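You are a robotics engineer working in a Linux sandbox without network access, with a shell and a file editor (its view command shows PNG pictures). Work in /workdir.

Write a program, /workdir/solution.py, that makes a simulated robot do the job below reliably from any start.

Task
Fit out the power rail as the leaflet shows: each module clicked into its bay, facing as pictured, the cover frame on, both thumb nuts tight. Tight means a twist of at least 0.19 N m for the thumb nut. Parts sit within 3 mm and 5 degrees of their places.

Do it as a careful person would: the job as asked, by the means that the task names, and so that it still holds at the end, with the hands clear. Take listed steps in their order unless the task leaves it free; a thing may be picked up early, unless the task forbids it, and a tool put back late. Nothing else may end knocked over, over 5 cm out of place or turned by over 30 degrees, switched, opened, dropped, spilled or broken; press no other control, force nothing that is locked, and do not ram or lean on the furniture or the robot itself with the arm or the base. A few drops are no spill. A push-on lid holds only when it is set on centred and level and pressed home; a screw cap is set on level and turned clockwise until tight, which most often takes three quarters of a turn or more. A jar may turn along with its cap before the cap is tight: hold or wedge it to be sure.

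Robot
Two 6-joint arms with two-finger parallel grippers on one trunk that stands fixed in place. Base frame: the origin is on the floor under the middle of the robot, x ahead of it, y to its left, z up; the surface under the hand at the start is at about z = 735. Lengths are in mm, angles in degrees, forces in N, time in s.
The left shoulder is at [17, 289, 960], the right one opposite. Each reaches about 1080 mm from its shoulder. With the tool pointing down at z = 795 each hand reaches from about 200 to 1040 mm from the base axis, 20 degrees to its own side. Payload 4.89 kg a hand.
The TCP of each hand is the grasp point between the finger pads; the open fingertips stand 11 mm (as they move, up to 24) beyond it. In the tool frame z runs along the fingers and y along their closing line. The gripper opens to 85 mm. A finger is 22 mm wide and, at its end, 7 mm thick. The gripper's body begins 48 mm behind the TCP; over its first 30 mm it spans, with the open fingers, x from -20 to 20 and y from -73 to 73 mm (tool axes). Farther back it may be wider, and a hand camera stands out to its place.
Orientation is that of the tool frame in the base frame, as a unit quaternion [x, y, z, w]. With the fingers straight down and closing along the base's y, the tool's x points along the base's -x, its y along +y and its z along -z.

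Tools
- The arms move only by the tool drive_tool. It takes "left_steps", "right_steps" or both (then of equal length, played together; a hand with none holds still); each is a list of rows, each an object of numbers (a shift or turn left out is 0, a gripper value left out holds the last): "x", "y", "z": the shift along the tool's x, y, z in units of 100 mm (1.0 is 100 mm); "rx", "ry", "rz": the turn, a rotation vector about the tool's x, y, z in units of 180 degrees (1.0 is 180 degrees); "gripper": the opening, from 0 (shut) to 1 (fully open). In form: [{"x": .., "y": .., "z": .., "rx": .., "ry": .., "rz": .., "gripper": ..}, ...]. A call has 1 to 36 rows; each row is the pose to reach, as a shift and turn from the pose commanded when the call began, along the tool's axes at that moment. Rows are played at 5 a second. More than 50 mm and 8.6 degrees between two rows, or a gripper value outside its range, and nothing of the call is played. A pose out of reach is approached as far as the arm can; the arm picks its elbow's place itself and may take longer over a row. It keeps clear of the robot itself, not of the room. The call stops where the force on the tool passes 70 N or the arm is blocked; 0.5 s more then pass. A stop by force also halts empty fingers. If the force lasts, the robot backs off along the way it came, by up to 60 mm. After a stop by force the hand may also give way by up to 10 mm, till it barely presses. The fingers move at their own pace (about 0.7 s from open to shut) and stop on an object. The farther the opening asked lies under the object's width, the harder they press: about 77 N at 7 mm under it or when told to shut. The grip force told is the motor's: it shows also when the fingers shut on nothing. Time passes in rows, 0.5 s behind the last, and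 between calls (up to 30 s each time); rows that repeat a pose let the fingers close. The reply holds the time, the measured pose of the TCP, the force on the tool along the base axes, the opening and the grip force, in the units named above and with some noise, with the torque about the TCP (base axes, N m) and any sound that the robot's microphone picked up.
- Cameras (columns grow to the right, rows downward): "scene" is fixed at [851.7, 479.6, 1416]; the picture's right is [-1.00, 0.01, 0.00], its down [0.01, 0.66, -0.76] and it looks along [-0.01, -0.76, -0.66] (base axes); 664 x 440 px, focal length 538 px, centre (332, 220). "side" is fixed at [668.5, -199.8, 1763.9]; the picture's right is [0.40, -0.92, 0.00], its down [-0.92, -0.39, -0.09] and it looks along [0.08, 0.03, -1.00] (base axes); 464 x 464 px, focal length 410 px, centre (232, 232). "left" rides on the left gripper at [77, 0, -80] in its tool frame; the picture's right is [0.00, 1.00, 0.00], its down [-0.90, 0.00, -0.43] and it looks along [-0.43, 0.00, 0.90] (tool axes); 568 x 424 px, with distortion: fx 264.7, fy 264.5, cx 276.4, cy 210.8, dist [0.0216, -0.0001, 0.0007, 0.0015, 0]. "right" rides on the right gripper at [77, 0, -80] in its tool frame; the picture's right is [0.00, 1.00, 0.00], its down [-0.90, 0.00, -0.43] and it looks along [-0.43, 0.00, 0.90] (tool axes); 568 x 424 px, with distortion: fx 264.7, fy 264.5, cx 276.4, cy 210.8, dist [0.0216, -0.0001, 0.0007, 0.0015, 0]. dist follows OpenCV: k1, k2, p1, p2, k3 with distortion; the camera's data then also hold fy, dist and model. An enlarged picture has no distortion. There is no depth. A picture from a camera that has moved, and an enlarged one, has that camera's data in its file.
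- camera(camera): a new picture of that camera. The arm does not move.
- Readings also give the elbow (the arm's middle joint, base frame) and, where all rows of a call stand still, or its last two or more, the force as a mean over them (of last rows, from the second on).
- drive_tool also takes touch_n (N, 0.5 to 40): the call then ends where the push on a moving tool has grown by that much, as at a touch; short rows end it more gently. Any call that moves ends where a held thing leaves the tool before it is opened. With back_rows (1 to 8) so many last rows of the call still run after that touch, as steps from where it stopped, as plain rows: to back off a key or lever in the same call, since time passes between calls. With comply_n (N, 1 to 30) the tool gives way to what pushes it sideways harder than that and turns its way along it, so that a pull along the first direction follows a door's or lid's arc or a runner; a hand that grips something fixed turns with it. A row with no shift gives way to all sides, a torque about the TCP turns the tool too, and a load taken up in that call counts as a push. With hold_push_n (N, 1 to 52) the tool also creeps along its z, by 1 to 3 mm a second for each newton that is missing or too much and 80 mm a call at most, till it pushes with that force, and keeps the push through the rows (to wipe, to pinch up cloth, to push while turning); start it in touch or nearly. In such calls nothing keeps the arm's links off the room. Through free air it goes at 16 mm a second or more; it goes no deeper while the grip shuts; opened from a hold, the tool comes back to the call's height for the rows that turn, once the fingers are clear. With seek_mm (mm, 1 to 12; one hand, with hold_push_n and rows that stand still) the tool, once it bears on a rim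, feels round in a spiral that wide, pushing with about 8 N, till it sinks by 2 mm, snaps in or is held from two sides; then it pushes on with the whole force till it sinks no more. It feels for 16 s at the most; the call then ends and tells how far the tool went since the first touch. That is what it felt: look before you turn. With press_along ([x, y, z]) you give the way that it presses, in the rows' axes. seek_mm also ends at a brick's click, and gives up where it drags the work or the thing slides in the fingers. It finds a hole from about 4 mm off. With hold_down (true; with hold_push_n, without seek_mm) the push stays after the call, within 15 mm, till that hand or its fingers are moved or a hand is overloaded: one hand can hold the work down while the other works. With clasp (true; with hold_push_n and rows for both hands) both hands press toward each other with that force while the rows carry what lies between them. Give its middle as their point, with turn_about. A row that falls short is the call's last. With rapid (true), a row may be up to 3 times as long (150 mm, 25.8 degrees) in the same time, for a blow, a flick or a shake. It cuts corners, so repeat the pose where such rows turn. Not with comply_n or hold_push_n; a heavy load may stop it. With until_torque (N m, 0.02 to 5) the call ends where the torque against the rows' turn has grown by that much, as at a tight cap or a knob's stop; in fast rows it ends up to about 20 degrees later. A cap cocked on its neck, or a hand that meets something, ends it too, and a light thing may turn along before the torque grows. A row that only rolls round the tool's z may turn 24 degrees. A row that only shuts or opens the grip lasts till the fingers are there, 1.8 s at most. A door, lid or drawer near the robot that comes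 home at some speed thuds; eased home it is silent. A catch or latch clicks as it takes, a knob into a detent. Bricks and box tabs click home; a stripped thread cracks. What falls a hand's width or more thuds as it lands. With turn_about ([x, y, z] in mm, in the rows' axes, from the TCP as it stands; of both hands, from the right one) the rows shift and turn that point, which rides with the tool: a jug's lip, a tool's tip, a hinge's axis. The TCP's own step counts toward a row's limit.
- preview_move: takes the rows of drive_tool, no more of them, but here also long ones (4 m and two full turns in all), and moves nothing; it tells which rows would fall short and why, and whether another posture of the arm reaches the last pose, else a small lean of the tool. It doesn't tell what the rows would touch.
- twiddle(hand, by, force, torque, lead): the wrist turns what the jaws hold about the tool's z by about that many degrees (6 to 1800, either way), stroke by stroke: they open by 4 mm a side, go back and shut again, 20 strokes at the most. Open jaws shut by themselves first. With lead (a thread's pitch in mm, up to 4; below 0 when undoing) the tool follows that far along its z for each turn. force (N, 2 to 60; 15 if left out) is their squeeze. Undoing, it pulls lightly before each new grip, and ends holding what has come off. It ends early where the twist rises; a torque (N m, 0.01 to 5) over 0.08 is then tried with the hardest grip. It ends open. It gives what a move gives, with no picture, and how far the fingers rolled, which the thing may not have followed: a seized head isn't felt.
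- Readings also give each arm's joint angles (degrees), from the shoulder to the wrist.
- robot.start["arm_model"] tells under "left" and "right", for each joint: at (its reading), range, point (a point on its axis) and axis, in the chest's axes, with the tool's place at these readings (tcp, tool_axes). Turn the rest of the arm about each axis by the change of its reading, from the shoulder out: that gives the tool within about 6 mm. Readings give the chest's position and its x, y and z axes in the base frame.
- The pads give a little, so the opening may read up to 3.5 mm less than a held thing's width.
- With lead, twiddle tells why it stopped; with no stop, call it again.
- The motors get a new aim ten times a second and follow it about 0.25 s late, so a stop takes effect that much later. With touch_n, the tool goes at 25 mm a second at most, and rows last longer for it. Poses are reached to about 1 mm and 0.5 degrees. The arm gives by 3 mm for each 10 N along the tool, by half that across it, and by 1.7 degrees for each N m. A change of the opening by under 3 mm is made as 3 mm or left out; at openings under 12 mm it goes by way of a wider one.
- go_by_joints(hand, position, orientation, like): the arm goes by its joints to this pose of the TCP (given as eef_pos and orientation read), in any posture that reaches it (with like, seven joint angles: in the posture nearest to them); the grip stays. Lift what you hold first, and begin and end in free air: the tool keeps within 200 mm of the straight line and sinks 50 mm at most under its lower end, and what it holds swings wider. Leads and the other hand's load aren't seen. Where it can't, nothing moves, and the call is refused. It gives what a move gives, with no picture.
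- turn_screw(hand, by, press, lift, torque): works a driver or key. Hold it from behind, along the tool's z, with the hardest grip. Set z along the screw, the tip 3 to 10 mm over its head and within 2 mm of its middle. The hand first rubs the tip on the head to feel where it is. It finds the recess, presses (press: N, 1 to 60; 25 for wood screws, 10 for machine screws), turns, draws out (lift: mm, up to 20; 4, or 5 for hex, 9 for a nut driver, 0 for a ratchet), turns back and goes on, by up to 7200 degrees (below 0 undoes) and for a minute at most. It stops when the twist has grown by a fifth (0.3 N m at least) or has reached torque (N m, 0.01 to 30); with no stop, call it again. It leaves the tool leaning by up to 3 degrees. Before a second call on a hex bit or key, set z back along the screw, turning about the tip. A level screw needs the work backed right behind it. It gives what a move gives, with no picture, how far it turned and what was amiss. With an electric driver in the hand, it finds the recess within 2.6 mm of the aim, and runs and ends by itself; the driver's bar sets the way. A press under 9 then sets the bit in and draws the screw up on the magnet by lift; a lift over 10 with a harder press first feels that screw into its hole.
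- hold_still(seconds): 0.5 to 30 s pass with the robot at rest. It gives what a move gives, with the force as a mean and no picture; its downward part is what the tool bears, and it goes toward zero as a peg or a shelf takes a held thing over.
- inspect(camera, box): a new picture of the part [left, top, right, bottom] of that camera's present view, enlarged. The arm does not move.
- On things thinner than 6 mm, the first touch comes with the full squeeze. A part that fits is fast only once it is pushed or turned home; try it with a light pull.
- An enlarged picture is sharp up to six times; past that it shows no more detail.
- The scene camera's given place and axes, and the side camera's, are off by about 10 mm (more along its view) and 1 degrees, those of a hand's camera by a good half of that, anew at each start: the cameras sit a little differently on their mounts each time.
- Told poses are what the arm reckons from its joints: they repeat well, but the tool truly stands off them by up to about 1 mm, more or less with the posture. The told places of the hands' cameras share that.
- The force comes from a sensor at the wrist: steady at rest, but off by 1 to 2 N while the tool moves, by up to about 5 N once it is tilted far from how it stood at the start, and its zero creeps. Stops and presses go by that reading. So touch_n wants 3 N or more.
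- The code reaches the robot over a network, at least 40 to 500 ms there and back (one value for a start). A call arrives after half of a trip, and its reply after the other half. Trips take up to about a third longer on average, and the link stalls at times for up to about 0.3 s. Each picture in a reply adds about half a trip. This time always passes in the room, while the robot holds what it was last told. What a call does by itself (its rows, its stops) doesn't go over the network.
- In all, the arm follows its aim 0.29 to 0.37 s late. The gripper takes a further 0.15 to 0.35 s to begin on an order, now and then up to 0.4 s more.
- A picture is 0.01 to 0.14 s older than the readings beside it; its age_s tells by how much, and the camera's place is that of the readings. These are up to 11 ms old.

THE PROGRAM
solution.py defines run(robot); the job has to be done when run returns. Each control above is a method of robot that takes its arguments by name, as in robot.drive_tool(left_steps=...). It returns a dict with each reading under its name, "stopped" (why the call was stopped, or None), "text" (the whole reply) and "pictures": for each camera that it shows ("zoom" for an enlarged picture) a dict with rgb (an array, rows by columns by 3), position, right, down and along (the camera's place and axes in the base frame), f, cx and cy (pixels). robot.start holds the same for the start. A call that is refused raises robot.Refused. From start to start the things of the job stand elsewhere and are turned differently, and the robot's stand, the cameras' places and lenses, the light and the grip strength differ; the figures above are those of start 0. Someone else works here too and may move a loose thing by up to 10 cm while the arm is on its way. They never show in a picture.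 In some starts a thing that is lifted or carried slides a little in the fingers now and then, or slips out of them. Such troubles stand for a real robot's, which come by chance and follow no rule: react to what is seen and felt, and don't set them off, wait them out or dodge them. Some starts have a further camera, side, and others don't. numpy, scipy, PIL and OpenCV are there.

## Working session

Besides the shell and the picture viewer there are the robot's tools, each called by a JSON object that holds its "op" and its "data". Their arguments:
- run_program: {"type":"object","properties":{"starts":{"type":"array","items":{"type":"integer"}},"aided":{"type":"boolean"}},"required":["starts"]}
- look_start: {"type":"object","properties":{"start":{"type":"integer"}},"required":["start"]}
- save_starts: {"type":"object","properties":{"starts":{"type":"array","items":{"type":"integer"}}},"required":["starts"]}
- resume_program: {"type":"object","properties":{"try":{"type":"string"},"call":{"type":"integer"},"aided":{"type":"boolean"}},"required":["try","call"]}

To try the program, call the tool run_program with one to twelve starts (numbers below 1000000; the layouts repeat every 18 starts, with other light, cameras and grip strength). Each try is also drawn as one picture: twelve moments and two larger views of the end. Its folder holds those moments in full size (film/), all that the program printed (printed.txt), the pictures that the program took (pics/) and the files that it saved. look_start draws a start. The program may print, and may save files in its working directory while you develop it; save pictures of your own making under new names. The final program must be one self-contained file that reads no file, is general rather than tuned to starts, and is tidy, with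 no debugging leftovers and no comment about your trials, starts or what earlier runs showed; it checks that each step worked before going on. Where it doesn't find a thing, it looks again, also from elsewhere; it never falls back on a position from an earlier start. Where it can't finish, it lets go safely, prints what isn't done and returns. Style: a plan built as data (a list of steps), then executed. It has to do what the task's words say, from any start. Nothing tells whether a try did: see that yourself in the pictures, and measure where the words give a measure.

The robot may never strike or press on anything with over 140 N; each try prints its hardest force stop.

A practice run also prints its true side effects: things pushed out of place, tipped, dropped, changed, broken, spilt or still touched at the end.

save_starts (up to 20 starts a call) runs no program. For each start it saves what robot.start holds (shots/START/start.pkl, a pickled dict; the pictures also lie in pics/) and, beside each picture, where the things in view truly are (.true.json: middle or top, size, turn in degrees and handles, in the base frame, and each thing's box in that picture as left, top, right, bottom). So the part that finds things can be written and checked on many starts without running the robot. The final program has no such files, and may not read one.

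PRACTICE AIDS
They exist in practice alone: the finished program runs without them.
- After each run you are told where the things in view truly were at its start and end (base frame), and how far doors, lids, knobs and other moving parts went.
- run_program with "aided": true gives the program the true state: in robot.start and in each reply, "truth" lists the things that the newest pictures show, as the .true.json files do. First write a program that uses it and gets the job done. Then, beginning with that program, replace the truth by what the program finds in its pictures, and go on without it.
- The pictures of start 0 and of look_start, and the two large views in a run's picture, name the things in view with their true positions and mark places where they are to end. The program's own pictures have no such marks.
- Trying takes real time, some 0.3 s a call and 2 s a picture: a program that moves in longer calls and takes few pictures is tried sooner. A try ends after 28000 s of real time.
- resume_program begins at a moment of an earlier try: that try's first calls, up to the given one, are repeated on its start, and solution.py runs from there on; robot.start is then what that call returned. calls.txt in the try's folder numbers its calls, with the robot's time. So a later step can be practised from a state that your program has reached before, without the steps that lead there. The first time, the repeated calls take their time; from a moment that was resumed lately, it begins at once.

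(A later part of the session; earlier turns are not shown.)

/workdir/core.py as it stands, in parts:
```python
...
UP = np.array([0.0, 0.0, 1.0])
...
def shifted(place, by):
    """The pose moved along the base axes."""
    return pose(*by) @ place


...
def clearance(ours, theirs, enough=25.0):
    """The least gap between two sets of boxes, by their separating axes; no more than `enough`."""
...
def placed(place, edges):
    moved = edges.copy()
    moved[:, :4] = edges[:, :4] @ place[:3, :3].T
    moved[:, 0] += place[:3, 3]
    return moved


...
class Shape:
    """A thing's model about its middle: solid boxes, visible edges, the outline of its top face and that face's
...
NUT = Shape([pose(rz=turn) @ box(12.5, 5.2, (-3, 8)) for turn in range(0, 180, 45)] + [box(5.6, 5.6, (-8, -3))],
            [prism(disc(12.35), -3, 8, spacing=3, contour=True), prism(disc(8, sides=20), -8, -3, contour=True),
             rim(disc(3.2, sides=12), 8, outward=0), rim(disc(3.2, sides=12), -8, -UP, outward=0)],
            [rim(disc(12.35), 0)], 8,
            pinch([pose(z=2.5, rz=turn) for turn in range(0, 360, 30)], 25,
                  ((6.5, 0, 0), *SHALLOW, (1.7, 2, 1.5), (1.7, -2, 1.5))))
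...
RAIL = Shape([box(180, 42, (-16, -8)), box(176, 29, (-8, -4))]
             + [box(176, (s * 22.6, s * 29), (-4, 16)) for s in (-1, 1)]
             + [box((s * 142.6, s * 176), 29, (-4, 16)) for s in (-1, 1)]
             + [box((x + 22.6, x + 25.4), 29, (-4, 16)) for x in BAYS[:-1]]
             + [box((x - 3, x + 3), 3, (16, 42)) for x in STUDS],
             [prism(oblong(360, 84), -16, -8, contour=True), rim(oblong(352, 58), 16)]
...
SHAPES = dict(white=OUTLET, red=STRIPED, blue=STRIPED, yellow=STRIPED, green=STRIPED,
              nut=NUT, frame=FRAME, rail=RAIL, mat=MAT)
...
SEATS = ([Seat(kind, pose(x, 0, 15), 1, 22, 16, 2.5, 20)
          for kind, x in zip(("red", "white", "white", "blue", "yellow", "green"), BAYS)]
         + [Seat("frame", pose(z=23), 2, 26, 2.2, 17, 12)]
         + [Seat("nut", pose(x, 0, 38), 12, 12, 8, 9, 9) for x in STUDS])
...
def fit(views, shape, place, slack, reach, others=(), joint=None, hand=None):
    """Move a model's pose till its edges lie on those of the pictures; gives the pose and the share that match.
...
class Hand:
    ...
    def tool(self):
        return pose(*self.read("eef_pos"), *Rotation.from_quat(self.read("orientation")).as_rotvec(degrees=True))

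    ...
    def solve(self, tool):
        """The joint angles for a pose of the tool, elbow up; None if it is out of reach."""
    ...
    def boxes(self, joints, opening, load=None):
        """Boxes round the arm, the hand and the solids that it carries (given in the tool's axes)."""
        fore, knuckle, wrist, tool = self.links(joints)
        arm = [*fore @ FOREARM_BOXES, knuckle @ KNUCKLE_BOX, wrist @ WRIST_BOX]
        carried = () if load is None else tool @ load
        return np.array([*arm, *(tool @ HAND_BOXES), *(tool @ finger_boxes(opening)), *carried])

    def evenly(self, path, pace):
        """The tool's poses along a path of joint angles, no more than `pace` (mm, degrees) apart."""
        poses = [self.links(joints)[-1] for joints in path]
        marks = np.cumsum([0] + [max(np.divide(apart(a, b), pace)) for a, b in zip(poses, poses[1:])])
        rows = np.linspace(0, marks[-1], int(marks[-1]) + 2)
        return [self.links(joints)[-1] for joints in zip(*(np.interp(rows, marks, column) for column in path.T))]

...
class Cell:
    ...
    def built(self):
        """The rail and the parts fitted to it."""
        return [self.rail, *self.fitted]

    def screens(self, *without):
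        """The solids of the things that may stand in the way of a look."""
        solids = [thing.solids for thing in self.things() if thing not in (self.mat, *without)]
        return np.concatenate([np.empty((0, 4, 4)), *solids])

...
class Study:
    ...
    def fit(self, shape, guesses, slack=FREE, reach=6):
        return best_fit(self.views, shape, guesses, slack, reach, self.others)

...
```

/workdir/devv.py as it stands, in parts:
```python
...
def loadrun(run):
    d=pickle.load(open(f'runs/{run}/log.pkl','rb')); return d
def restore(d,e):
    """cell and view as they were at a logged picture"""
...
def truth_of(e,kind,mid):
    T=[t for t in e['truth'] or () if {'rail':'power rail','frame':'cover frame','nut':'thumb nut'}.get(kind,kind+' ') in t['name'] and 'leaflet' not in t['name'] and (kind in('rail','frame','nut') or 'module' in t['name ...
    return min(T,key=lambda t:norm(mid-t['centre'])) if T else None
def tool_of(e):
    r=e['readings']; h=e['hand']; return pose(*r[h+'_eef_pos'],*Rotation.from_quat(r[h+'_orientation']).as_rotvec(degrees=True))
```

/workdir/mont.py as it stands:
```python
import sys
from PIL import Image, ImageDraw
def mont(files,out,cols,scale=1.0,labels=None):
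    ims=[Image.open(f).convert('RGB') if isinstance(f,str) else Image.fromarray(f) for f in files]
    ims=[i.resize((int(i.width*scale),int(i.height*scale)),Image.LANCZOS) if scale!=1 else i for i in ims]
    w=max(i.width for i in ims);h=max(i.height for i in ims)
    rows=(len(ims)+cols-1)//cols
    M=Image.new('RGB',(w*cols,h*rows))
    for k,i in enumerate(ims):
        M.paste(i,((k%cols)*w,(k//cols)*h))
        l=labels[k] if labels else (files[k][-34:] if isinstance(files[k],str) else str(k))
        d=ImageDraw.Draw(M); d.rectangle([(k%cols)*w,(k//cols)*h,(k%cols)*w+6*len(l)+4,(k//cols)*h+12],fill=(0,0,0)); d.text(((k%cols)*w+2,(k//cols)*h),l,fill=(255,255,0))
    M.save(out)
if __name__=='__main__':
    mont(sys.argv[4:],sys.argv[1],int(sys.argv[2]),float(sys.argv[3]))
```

```bash
cd /workdir && cat > k38.py <<'E'
from devv import *
import core,sys
d=loadrun('017_start4'); e=[e for e in d['log'] if e['n']==551][0]; c,v=restore(d,e); h=c.main
e2=[e for e in d['log'] if e['n']==553][0]; goal=tool_of(e2)
start=h.solve(shifted(h.tool,-80*UP))
room=c.room(h); load=h.hold@h.held.shape.solids
for p in h.evenly(np.linspace(start,h.solve(goal),40),(16,6)):
    out=[]
    for z in (766,790,840):
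        B=h.boxes(h.solve(shifted(p,(z-p[2,3])*UP)),25,load)
        g=[(round(clearance(B[i:i+1],room[j:j+1]),1),i,j) for i in range(len(B)) for j in range(len(room))]
        out.append(min(g))
    print(p[:2,3].round(),out)
E
python k38.py
cat > k39.py <<'E'
from devv import *
import core,sys
def asm(count,nuts):
    parts = [(RAIL, np.eye(4)), *((SHAPES[seat.kind], seat.pose) for seat in SEATS[:count])]
    return Shape(np.concatenate([place @ shape.solids for shape, place in parts]),[placed(place, shape.edges) for shape, place in parts if nuts or shape is not NUT], [RAIL.outline], RAIL.top)
for s in (1,2,5,6,7,9,12):
    d=loadrun(f'016_start{s}'); out=[]
    for e in d['log']:
        st=e['state']
        if len(st['fitted'])>7 and not st['hands'][e['hand']]['held'] and 30<e['readings'][e['hand']+'_grip_width']<40 and e['readings'][e['hand']+'_eef_pos'][2]<860:
            c,v=restore(d,e); t=truth_of(e,'rail',c.rail.middle)
            if t is None or norm((c.rail.place@SEATS[len(c.fitted)-1].pose)[:2,3]-v.hand.tool[:2,3])>6: continue
            r=[]
            for nuts in (1,0):
                P,sh=fit([v],asm(len(c.fitted),nuts),c.rail.place,(10,10,.3,.3,.3,5),5,c.screens(*c.built()))
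                r.append(f"{sh:.2f}/{norm(P[:2,3]-t['centre'][:2]):.1f}")
            out.append(' '.join(r))
    print(s,' | '.join(out))
E
python k39.py
```

```text
1 0.75/0.4 0.80/0.4 | 0.78/0.6 0.78/0.5 | 0.61/0.1 0.69/0.1 | 0.76/0.1 0.70/0.2
2 0.71/1.4 0.77/1.4 | 0.88/1.4 0.90/1.4 | 0.65/1.9 0.73/2.0 | 0.78/1.5 0.72/1.4
5 0.65/1.0 0.70/1.0 | 0.73/0.5 0.71/0.5 | 0.87/0.3 0.94/0.3 | 0.83/0.7 0.81/0.7
6 0.82/0.4 0.89/0.4 | 0.91/0.4 0.92/0.5 | 0.69/0.3 0.81/0.3 | 0.82/0.8 0.83/0.6
7 0.75/1.1 0.79/0.9 | 0.79/0.8 0.83/0.6 | 0.69/1.1 0.79/1.1 | 0.85/1.6 0.82/1.4
9 0.84/0.5 0.91/0.5 | 0.88/0.3 0.90/0.4 | 0.67/0.8 0.79/0.8 | 0.77/0.9 0.79/1.0
12 0.77/0.2 0.83/0.2 | 0.94/0.2 0.93/0.2 | 0.69/0.6 0.79/0.7 | 0.85/1.2 0.85/1.1Traceback (most recent call last):
  File "/workdir/k38.py", line 3, in <module>
    d=loadrun('017_start4'); e=[e for e in d['log'] if e['n']==551][0]; c,v=restore(d,e); h=c.main
                                                                            ~~~~~~~^^^^^
  File "/workdir/devv.py", line 52, in restore
    r=R(); r.start=d['start']; c=Cell(r); st=e['state']; c.link.readings=e['readings']; H={h.name:h for h in c.hands}
                                 ~~~~^^^
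  File "/workdir/core.py", line 730, in __init__
    self.hands = [Hand(name, self.link) for name in ("right", "left")]
                  ~~~~^^^^^^^^^^^^^^^^^
  File "/workdir/core.py", line 525, in __init__
    self.mount = inv(self.tool) @ told_camera(start["pictures"][name])
                                              ~~~~~~~~~~~~~~~~~^^^^^^
KeyError: 'right'
```

```bash
cd /workdir && ls && cat build.sh && wc -l src/*.py && cat src/h_job.py
```

```text
allk19.sh
base.py
build.sh
core.py
dev.py
dev_log.py
dev_probe.py
dev_res.py
dev_run.py
devv.py
errs9.pkl
fit1.py
fit2.py
k1.py
k10.py
k11.py
k12.py
k13.py
k14.py
k15.py
k16.py
k17.py
k18.py
k19.py
k2.py
k20.py
k21.py
k22.py
k23.py
k24.py
k25.py
k26.py
k27.py
k28.py
k29.py
k3.py
k30.py
k31.py
k32.py
k33.py
k34.py
k35.py
k36.py
k37.py
k38.py
k39.py
k4.py
k5.py
k6.py
k7.py
k8.py
k9.py
m0.npy
m1.npy
mkresume.py
mont.py
pics
runs
shots
show.sh
solution.py
src
src_010
src_016
start0
t1.py
t2.py
t3.py
t4.py
t5.py
t6.py
truth.py
v
#!/bin/bash
# build.sh [tail files...] : core.py = all of src, solution.py = core + tails
cd /workdir; cat src/[a-z]_*.py > core.py; cat core.py "$@" > solution.py
  134 src/a_geom.py
  166 src/b_shapes.py
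  194 src/c_vision.py
  213 src/d_arm.py
  153 src/e_cell.py
  327 src/f_find.py
  133 src/g_plan.py
  376 src/h_job.py
 1696 total


# ---------------------------------------------------------------- handling

STROKE = 270  # how far the wrist turns a nut at a time
TIGHT = 0.28  # N m: safely over the 0.19 that is asked


def take(cell, thing, hand, grasp):
    """Grip a thing, after a last look at it from above."""
    cell.take_over(hand)
    cell.travel(hand, hover(thing.shape, thing.place, grasp), grasp.width + PLAY)
    track(cell, hand.look(), thing)
    hand.straight(hover(thing.shape, thing.place, grasp))
    if hand.straight(thing.place @ grasp.pose, touch_n=10)["stopped"]:
        raise Retry(f"the fingers met something on their way down to the {thing.kind} part")
    hand.settle(thing.place @ grasp.pose)
    if abs(hand.grip(0) - grasp.width) > 3.5:
        raise Retry(f"the fingers didn't close on the {thing.kind} part")
    hand.held, hand.hold, hand.span = thing, inv(grasp.pose), grasp.width


def release(hand):
    thing, hand.held = hand.held, None
    thing.place = hand.tool @ hand.hold
    hand.grip(hand.span + PLAY)
    hand.rise()


def check_hold(hand):
    """See whether the held part has slid down between the fingers, and how far; gives the picture."""
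    tool, view = hand.tool, hand.look()
    place, up = tool @ hand.hold, along_pads(tool)
    pads = from_axes(np.cross(tool[:3, 1], up), up, carry(tool, (0, 0, 14)))
    guesses = [shifted(place, -slide * up) for slide in (0, 4, 8, 12)]
    seen, share = best_fit([view], hand.held.shape, guesses, (0.3, 0.1, 2, 0.1, 0.3, 0.1), 2.5, (), pads, start=0.1)
    if share < 0.35 or not hand.is_gripping():
        raise Retry(f"the {hand.held.kind} part isn't in the fingers as it should be")
    if share > 0.6 and apart(seen, place)[0] > 2:
        hand.hold = inv(tool) @ seen
    return view


def over(hand, place):
    """Where the tool waits with the held part over a place."""
    return hover(hand.held.shape, place, Grasp(inv(hand.hold), hand.span, 0))


def bring(cell, hand, place):
    """Carry the held part to over a place.  A nut is kept low, as it would bounce and roll away after a fall."""
    if hand.held.kind != "nut" or not cell.skim(hand, over(hand, place)):
        hand.rise()
        check_hold(hand)
        cell.travel(hand, over(hand, place))


def set_down(cell, hand, place):
    bring(cell, hand, place)
    check_hold(hand)
    hand.straight(shifted(place, -7 * UP) @ inv(hand.hold), pace=4, touch_n=4)
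    if (hand.tool @ hand.hold)[2, 3] > place[2, 3] + 13:
        raise Retry(f"something is under the {hand.held.kind} part")
    release(hand)


def set_aside(cell, thing, keep_clear=(), depth=0):
    """Move a part to a free place, first moving others that hem it in or lie there."""
    leg = best_leg(cell, thing, free_places(cell, thing, keep_clear))
    if leg.hand:
        zone = footprint(thing.shape, leg.goal, 20)
        crowd = in_the_way(cell, zone, thing)
    else:
        zone = footprint(thing.shape, thing.place, 70)
        crowd = sorted(in_the_way(cell, zone, thing), key=lambda other: norm(other.middle - thing.middle))
    if leg.hand and not crowd:
        take(cell, thing, leg.hand, leg.grasp)
        set_down(cell, leg.hand, leg.goal)
    elif crowd and depth < 2:
        examine(cell, crowd[0])
        set_aside(cell, crowd[0], [*keep_clear, *zone], depth + 1)
    else:
        raise Retry(f"the {thing.kind} part can't be taken where it lies")


def fetch(cell, seat):
    """Bring a part over its seat, by way of a free place if one grip won't do.

    Gives the hand that holds it, and its pose in the rail's axes once it is in."""
    if stud_strain(cell, cell.rail.place) > 2.5:
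        draw_rail_near(cell)
    goals = [(0, cell.rail.place @ seat.pose @ pose(rz=360 * i / seat.turns)) for i in range(seat.turns)]
    parts = [thing for thing in cell.loose if thing.kind == seat.kind]
    if not parts:
        raise Retry(f"no {seat.kind} part is in sight")
    thing = min(parts, key=lambda part: apart(part.place, goals[0][1])[0])
    for tolerated in (3, 5, 7, 9, 12, 12):
        if examine(cell, thing):
            leg = best_leg(cell, thing, goals)
            if leg.cost < tolerated:
                take(cell, thing, leg.hand, leg.grasp)
                bring(cell, leg.hand, leg.goal)
                return leg.hand, inv(cell.rail.place) @ leg.goal
        set_aside(cell, thing)
    raise Retry(f"no grip on the {seat.kind} part suits its seat")


def work_down(hand, seat, goal, reach):
    """Press a part down, and feel round for the opening as long as that gets it deeper; gives the height left."""
    hand.press(seat.force)
    height, before = hand.tool[2, 3] - goal[2, 3], math.inf
    while seat.past < height < before - 2:
        hand.press(seat.force, seek_mm=reach)
        height, before = hand.tool[2, 3] - goal[2, 3], height
    return height


def lower_in(cell, seat):
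    """Fetch a part and lower it past its seat's rim; gives the hand."""
    hand, seated = fetch(cell, seat)
    for reach in (2.5, 3.5, 5):
        track(cell, check_hold(hand), cell.rail)
        place = cell.rail.place @ seated
        goal = place @ inv(hand.hold)
        close = shifted(goal, (seat.rim + 5) * UP)
        hand.straight(shifted(goal, (CRUISE + 2 - lowest(place @ hand.held.shape.solids)) * UP))
        if not hand.straight(close, touch_n=6)["stopped"]:
            hand.settle(close, 0.15)
            hand.straight(shifted(goal, -1.5 * UP), pace=2.5, touch_n=4)
        if work_down(hand, seat, goal, reach) < max(seat.past, seat.home):
            return hand
        hand.rise()
    raise Retry(f"the {seat.kind} part won't go into its place")


def leave_in_seat(cell, hand, look):
    """Let go of a part in its seat, and see that it sits there."""
    thing, number = hand.held, len(cell.fitted)
    release(hand)
    cell.loose.remove(thing)
    note_next_seat(cell, [look()])
    if len(cell.fitted) == number:
        raise Retry(f"the {thing.kind} part isn't seen down in its place")


def press_frame_end(cell, seat, stud):
    """Press on the frame with a finger to each side of a stud, till that end is felt to lie on the rail."""
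    hand, opening = cell.main, 32
    top = cell.rail.place @ seat.pose @ pose(stud, 0, FRAME.top + fingertip(opening)) @ DOWN
    goals = [goal for goal in either_way(top) if hand.solve(goal) is not None]
    if not goals:
        raise Retry("the stud is out of reach")
    goal = min(goals, key=lambda goal: abs(hand.solve(goal)[5]))
    close = shifted(goal, (seat.rim + 8) * UP)
    cell.take_over(hand)
    cell.travel(hand, close, opening)
    for reach in (2.5, 3.5, 5):
        hand.straight(shifted(goal, -3 * UP), pace=4, touch_n=4)
        height = work_down(hand, seat, goal, reach)
        hand.straight(close)
        if height < -2 * seat.past:
            cell.fitted.pop()
            raise Retry("the frame isn't felt on the rail")
        if height < seat.past:
            return
    raise Retry("the frame is caught on a stud")


def screw_down(cell, number):
    """Run a nut down its stud, stroke by stroke, and tighten it."""
    hand, head = cell.main, 25

    def at_stroke_start():
        middle = carry(cell.rail.place @ SEATS[number].pose, (0, 0, fingertip(head) - 0.5))
        joints = hand.solve(pose(*middle) @ DOWN)
        if joints is None:
            raise Retry("the stud is out of reach")
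        return hand.links([*joints[:5], -hand.side * STROKE / 2])[-1]

    def see_nut():
        view = hand.look()
        track(cell, view, cell.rail)
        seen = sighting(cell, [view], number)
        if seen is None:
            cell.fitted.pop()
            raise Retry("the nut isn't seen on its stud")
        return seen

    def feel_middle():
        """The fingers draw the tool to the nut's middle along their closing line."""
        across, off = hand.tool[:2, 1], (hand.tool - at_stroke_start())[:2, 3]
        cell.rail.place = shifted(cell.rail.place, (*across * (across @ off), 0))

    def go_back():
        hand.grip(head + PLAY)
        hand.roll(-STROKE / 2 - hand.side * hand.joints[5], 22)
        hand.settle(at_stroke_start())

    cell.take_over(hand)
    cell.travel(hand, shifted(at_stroke_start(), 25 * UP), head + PLAY)
    seen = see_nut()
    cell.rail.place = cell.rail.place @ pose(*seen[:2, 3])
    hand.straight(shifted(at_stroke_start(), 25 * UP))
    if hand.straight(at_stroke_start(), touch_n=8)["stopped"]:
        raise Retry("the fingers met something on their way down to the nut")
    hand.settle(at_stroke_start())
    for _ in range(16):
        hand.grip(head - 1.5)
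        feel_middle()
        stop = hand.roll(STROKE, 11, PITCH, until_torque=0.1)["stopped"]
        if not stop:
            feel_middle()
        go_back()
        if "torque" in str(stop):
            if tighten(hand):
                break
            go_back()
    else:
        raise Retry("the nut turns without getting tight")
    hand.grip(head + PLAY)
    hand.rise()
    if see_nut()[2, 3] > 3:
        raise Retry("the nut is tight but not down on the frame")


def tighten(hand):
    """Turn a nut on in small steps with the hardest grip; tells whether its twist came up to the mark."""
    hand.grip(0)
    slack = hand.read("moment")[2]
    for _ in range(25):
        hand.roll(3, 3)
        if hand.read("moment")[2] - slack > TIGHT:
            return True
    return False


def move_rail(cell, goals):
    """Lift the rail just off the board and put it down at the best of the goals."""
    lane = swept(cell.rail.place, goals[0][1])
    for thing in in_the_way(cell, lane, None):
        examine(cell, thing)
        set_aside(cell, thing, lane)
    leg = best_leg(cell, cell.rail, goals)
    if not leg.hand:
        raise Retry("the rail can't be gripped")
    hand, goal = leg.hand, leg.goal @ leg.grasp.pose
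    take(cell, cell.rail, hand, leg.grasp)
    lifted = shifted(hand.tool, 3 * UP)
    hand.straight(shifted(lifted, 5 * UP), pace=3)
    hand.settle(lifted, 1)
    if hand.straight(shifted(goal, 3 * UP), pace=4, touch_n=20)["stopped"]:
        raise Retry("the rail met something on its way")
    hand.straight(shifted(goal, -7 * UP), pace=2, touch_n=14)
    release(hand)
    cell.rail.place = on_board(cell.rail.place)
    look_at_rail(cell)


def let_go(cell, hand):
    """Leave a hand empty and over everything, with what it held put down."""
    if hand.held in cell.loose and hand.is_gripping():
        with contextlib.suppress(Retry):
            hand.rise()
            grasp, room = Grasp(inv(hand.hold), hand.span, 0), cell.obstacles()
            for _, place in sorted(free_places(cell, hand.held, ()), key=first):
                if effort(hand, hand.held.shape, place, grasp, room) < math.inf:
                    cell.travel(hand, over(hand, place))
                    break
    if hand.held in cell.loose and not hand.is_gripping():
        hand.held = None
    if hand.held:
        hand.straight(shifted(hand.tool, (TABLE - 5 - lowest(hand.load)) * UP), pace=4, touch_n=5)
        release(hand)
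    elif hand.read("grip_force") > 5:
        hand.grip(hand.width + PLAY)
    hand.rise()


# ---------------------------------------------------------------- the steps

def get_bearings(cell):
    find_desk(cell)
    cell.take_over(cell.main)
    find_rail(cell)
    views = calibrate(cell, cell.main)
    face_rail(cell, views + survey(cell))
    cell.rail_home = cell.rail.place
    with contextlib.suppress(Retry):
        spare = cell.other(cell.main)
        cell.take_over(spare)
        calibrate(cell, spare)


def draw_rail_near(cell):
    place = working_place(cell)
    if max(apart(place, cell.rail.place)) > 1:
        move_rail(cell, [(0, place)])


def fit_module(cell, number):
    if len(cell.fitted) == number:
        clicks = cell.link.clicks
        hand = lower_in(cell, SEATS[number])
        hand.press(52)
        if cell.link.clicks == clicks:
            release(hand)
            raise Retry("no click was heard")
        leave_in_seat(cell, hand, hand.look)


def fit_frame(cell, number):
    if len(cell.fitted) == number:
        leave_in_seat(cell, lower_in(cell, SEATS[number]), lambda: look_at_rail(cell))
    for stud in STUDS:
        press_frame_end(cell, SEATS[number], stud)


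def fit_nut(cell, number):
    if len(cell.fitted) == number:
        hand = lower_in(cell, SEATS[number])
        leave_in_seat(cell, hand, hand.look)
    screw_down(cell, number)


def put_rail_back(cell):
    if apart(cell.rail.place, cell.rail_home)[0] > 15:
        move_rail(cell, [(12 * share, between(cell.rail_home, cell.rail.place, share)) for share in (0, 0.2, 0.4, 0.6)])


def stand_clear(cell):
    for hand in cell.hands:
        cell.park(hand)


PLAN = [
    ("find the rail and the parts", get_bearings),
    ("bring the rail within reach", draw_rail_near),
    ("click in the red switch module", fit_module, 0),
    ("click in the first white outlet module", fit_module, 1),
    ("click in the second white outlet module", fit_module, 2),
    ("click in the blue charger module", fit_module, 3),
    ("click in the yellow network module", fit_module, 4),
    ("click in the green video module", fit_module, 5),
    ("put on the cover frame", fit_frame, 6),
    ("tighten the first thumb nut", fit_nut, 7),
    ("tighten the second thumb nut", fit_nut, 8),
    ("put the rail back", put_rail_back),
    ("take the hands away", stand_clear),
]


def attempt(cell, name, step, *arguments):
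    """Do one step; after a mishap let go, look over the desk and try again.  Tells whether it was done."""
    for tries in range(8):
        try:
            if tries:
                for hand in cell.hands:
                    let_go(cell, hand)
                if cell.rail_home is not None:
                    survey(cell)
            step(cell, *arguments)
            return True
        except Retry as mishap:
            print(f"{name}: {mishap}")
    return False


def run(robot):
    cell = Cell(robot)
    for done, step in enumerate(PLAN):
        if not attempt(cell, *step):
            for hand in cell.hands:
                with contextlib.suppress(Retry):
                    let_go(cell, hand)
            print("Not done:", "; ".join(map(first, PLAN[done:])))
            return
    print("The power rail is fitted out.")
```

```bash
cd /workdir && cat src/e_cell.py
```

```text
# ---------------------------------------------------------------- the work cell

class Thing:
    def __init__(self, kind, place):
        self.kind, self.shape, self.place = kind, SHAPES[kind], place

    @property
    def solids(self):
        return self.place @ self.shape.solids

    @property
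    def middle(self):
        return self.place[:3, 3]


class Cell:
    """What is known of the desk and the things on it, and how the arms get about among them."""

    def __init__(self, robot):
        self.link = Link(robot)
        self.hands = [Hand(name, self.link) for name in ("right", "left")]
        self.main = self.hands[0]
        self.desk = self.mat = self.rail = None
        self.loose = []
        self.fitted = []
        self.rail_home = None
        self.headings = itertools.cycle((0, -90, 90, 160, -40))

    def other(self, hand):
        return self.hands[hand is self.hands[0]]

    def things(self):
        """Everything that lies on the desk, with the fitted parts where the rail now has them."""
        for thing, seat in zip(self.fitted, SEATS):
            thing.place = self.rail.place @ seat.pose
        held = [hand.held for hand in self.hands]
        return [thing for thing in (self.mat, *self.loose, *self.built()) if thing and thing not in held]

    def built(self):
        """The rail and the parts fitted to it."""
        return [self.rail, *self.fitted]

    def screens(self, *without):
        """The solids of the things that may stand in the way of a look."""
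        solids = [thing.solids for thing in self.things() if thing not in (self.mat, *without)]
        return np.concatenate([np.empty((0, 4, 4)), *solids])

    def obstacles(self, *without):
        return np.concatenate([self.desk @ FURNITURE, self.screens(*without), *([self.mat.solids] if self.mat else [])])

    def room(self, hand):
        """All that a hand must keep clear of."""
        other = self.other(hand)
        return np.concatenate([self.obstacles(), other.boxes(other.joints, other.width)])

    def route(self, hand, goal, opening):
        """Joint angles along a way to the goal that stays over everything on the desk; None if there is none."""
        room = np.array([*self.room(hand), self.desk @ CLUTTER])
        load = hand.hold @ hand.held.shape.solids if hand.held else None

        def gap(joints):
            return clearance(hand.boxes(joints, opening, load), room)

        start = hand.joints
        margin = min(12, gap(start) - 1.5, gap(goal) - 1.5)
        detours = [[]] + [[np.array([swing, 30, 90, 120, 90, end[5]]) for end in (start, goal)] for swing in (12, 30)]
        for detour, lift in itertools.product(detours, (0, 2, 4, 7, 11, 16)):
            corners = np.array([start, *detour, goal])
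            lengths = np.r_[0, np.cumsum(abs(np.diff(corners, axis=0)) @ (1, 1, 0.5, 0.3, 0.3, 0.2) + 0.1)]
            marks = np.linspace(0, lengths[-1], int(lengths[-1]) + 12)
            path = np.column_stack([np.interp(marks, lengths, column) for column in corners.T])
            path -= np.outer(lift * np.sin(marks / lengths[-1] * np.pi).clip(0) ** 0.7, (0, 1, 0, 1, 0, 0))
            if all(gap(joints) > margin for joints in path[1:-1]):
                return path
        return None

    def travel(self, hand, goal, opening=None):
        """Bring the tool to a pose above the things on the desk."""
        joints = hand.solve(goal)
        path = None if joints is None else self.route(hand, joints, max(hand.width, round(opening or 0)))
        if path is None:
            raise Retry(f"there is no free way for the {hand.name} hand")
        hand.follow(hand.evenly(path, (38, 7.5))[1:], opening)

    def skim(self, hand, goal):
        """Carry the held part toward a pose of the tool, just clear of what lies on the way; tells whether it could."""
        room, load = self.room(hand), hand.hold @ hand.held.shape.solids

        def least_height(tool):
            for height in tool[2, 3] - lowest(tool @ load) + np.arange(TABLE + 10, CRUISE + 10, 4):
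                joints = hand.solve(shifted(tool, (height - tool[2, 3]) * UP))
                if joints is not None and clearance(hand.boxes(joints, hand.width, load), room) > 9:
                    return height
            return math.inf

        poses = hand.evenly(np.linspace(hand.joints, hand.solve(goal), 40), (16, 6))
        rows = np.arange(len(poses))
        heights = (list(map(least_height, poses)) - 24 * (abs(rows - rows[:, None]) - 1).clip(0)).max(1)
        if heights.max() == math.inf:
            return False
        poses = [shifted(tool, (height - tool[2, 3]) * UP) for tool, height in zip(poses, heights)]
        hand.straight(poses[0], pace=12)
        hand.follow(poses[1:])
        return True

    def park(self, hand):
        for x, y in ((420, 330), (360, 260), (330, 160)):
            goal = pose(x, -hand.side * y, 1060) @ DOWN
            if clearance(hand.boxes(hand.solve(goal), 85), self.obstacles()) > 15:
                return None if apart(hand.tool, goal)[0] < 20 else self.travel(hand, goal, 85)
        raise Retry(f"there is no room to park the {hand.name} hand")

    def take_over(self, hand):
        """Make room for one hand by parking the other."""
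        self.park(self.other(hand))

    def aim(self, hand, point, distance, heading=None, slant=25.0):
        """Bring the camera to look at a point, if it can from about that distance, heading and slant."""
        room = np.array([*self.obstacles(), self.desk @ CLUTTER])
        radial = math.degrees(math.atan2(*(point - hand.base)[1::-1]))
        leans = [(0, 0)] + [(radial + by, lean) for by in (0, -45, -90, 45, 180) for lean in (12, 24, 36)]
        choices = []
        for yaw, (toward, lean), far in itertools.product(range(0, 360, 20), leans, (1, 1.3, 1.7)):
            camera = pose(rz=toward) @ pose(ry=-lean) @ pose(rz=yaw - toward) @ DOWN @ hand.mount
            sight = camera[:3, 2]
            camera[:3, 3] = point - far * distance * sight
            tool = camera @ inv(hand.mount)
            joints = hand.solve(tool)
            if joints is not None:
                cost = abs(math.degrees(math.acos(min(1, -sight[2]))) - slant) / 6 + lean / 15 + 5 * (far - 1)
                cost += strain(joints) + abs(joints - hand.joints).max() / 90
                if heading is not None:
                    cost += abs((math.degrees(math.atan2(sight[1], sight[0])) - heading + 180) % 360 - 180) / 8
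                choices.append((cost, joints, tool))
        for _, joints, tool in sorted(choices, key=first):
            if clearance(hand.boxes(joints, 85), room) > 14 and self.route(hand, joints, 85) is not None:
                return self.travel(hand, tool, None if hand.held else 85)
        raise Retry(f"the {hand.name} camera can't be brought to look at {np.round(point)}")

    def nearest(self, thing):
        """The hand that has the best view of a thing."""
        return min((hand for hand in self.hands if hand.calibrated),
                   key=lambda hand: max(900, norm(thing.middle - hand.base)) - 80 * (hand is self.main))

    def at(self, x, y, z=TABLE):
        return carry(self.desk, (x, y, z))


def strain(joints):
    """A cost for postures near the ends of the arm's reach."""
    return max(0.0, 32 - joints[2]) / 8 + max(0.0, abs(joints[5]) - 150) / 20
```

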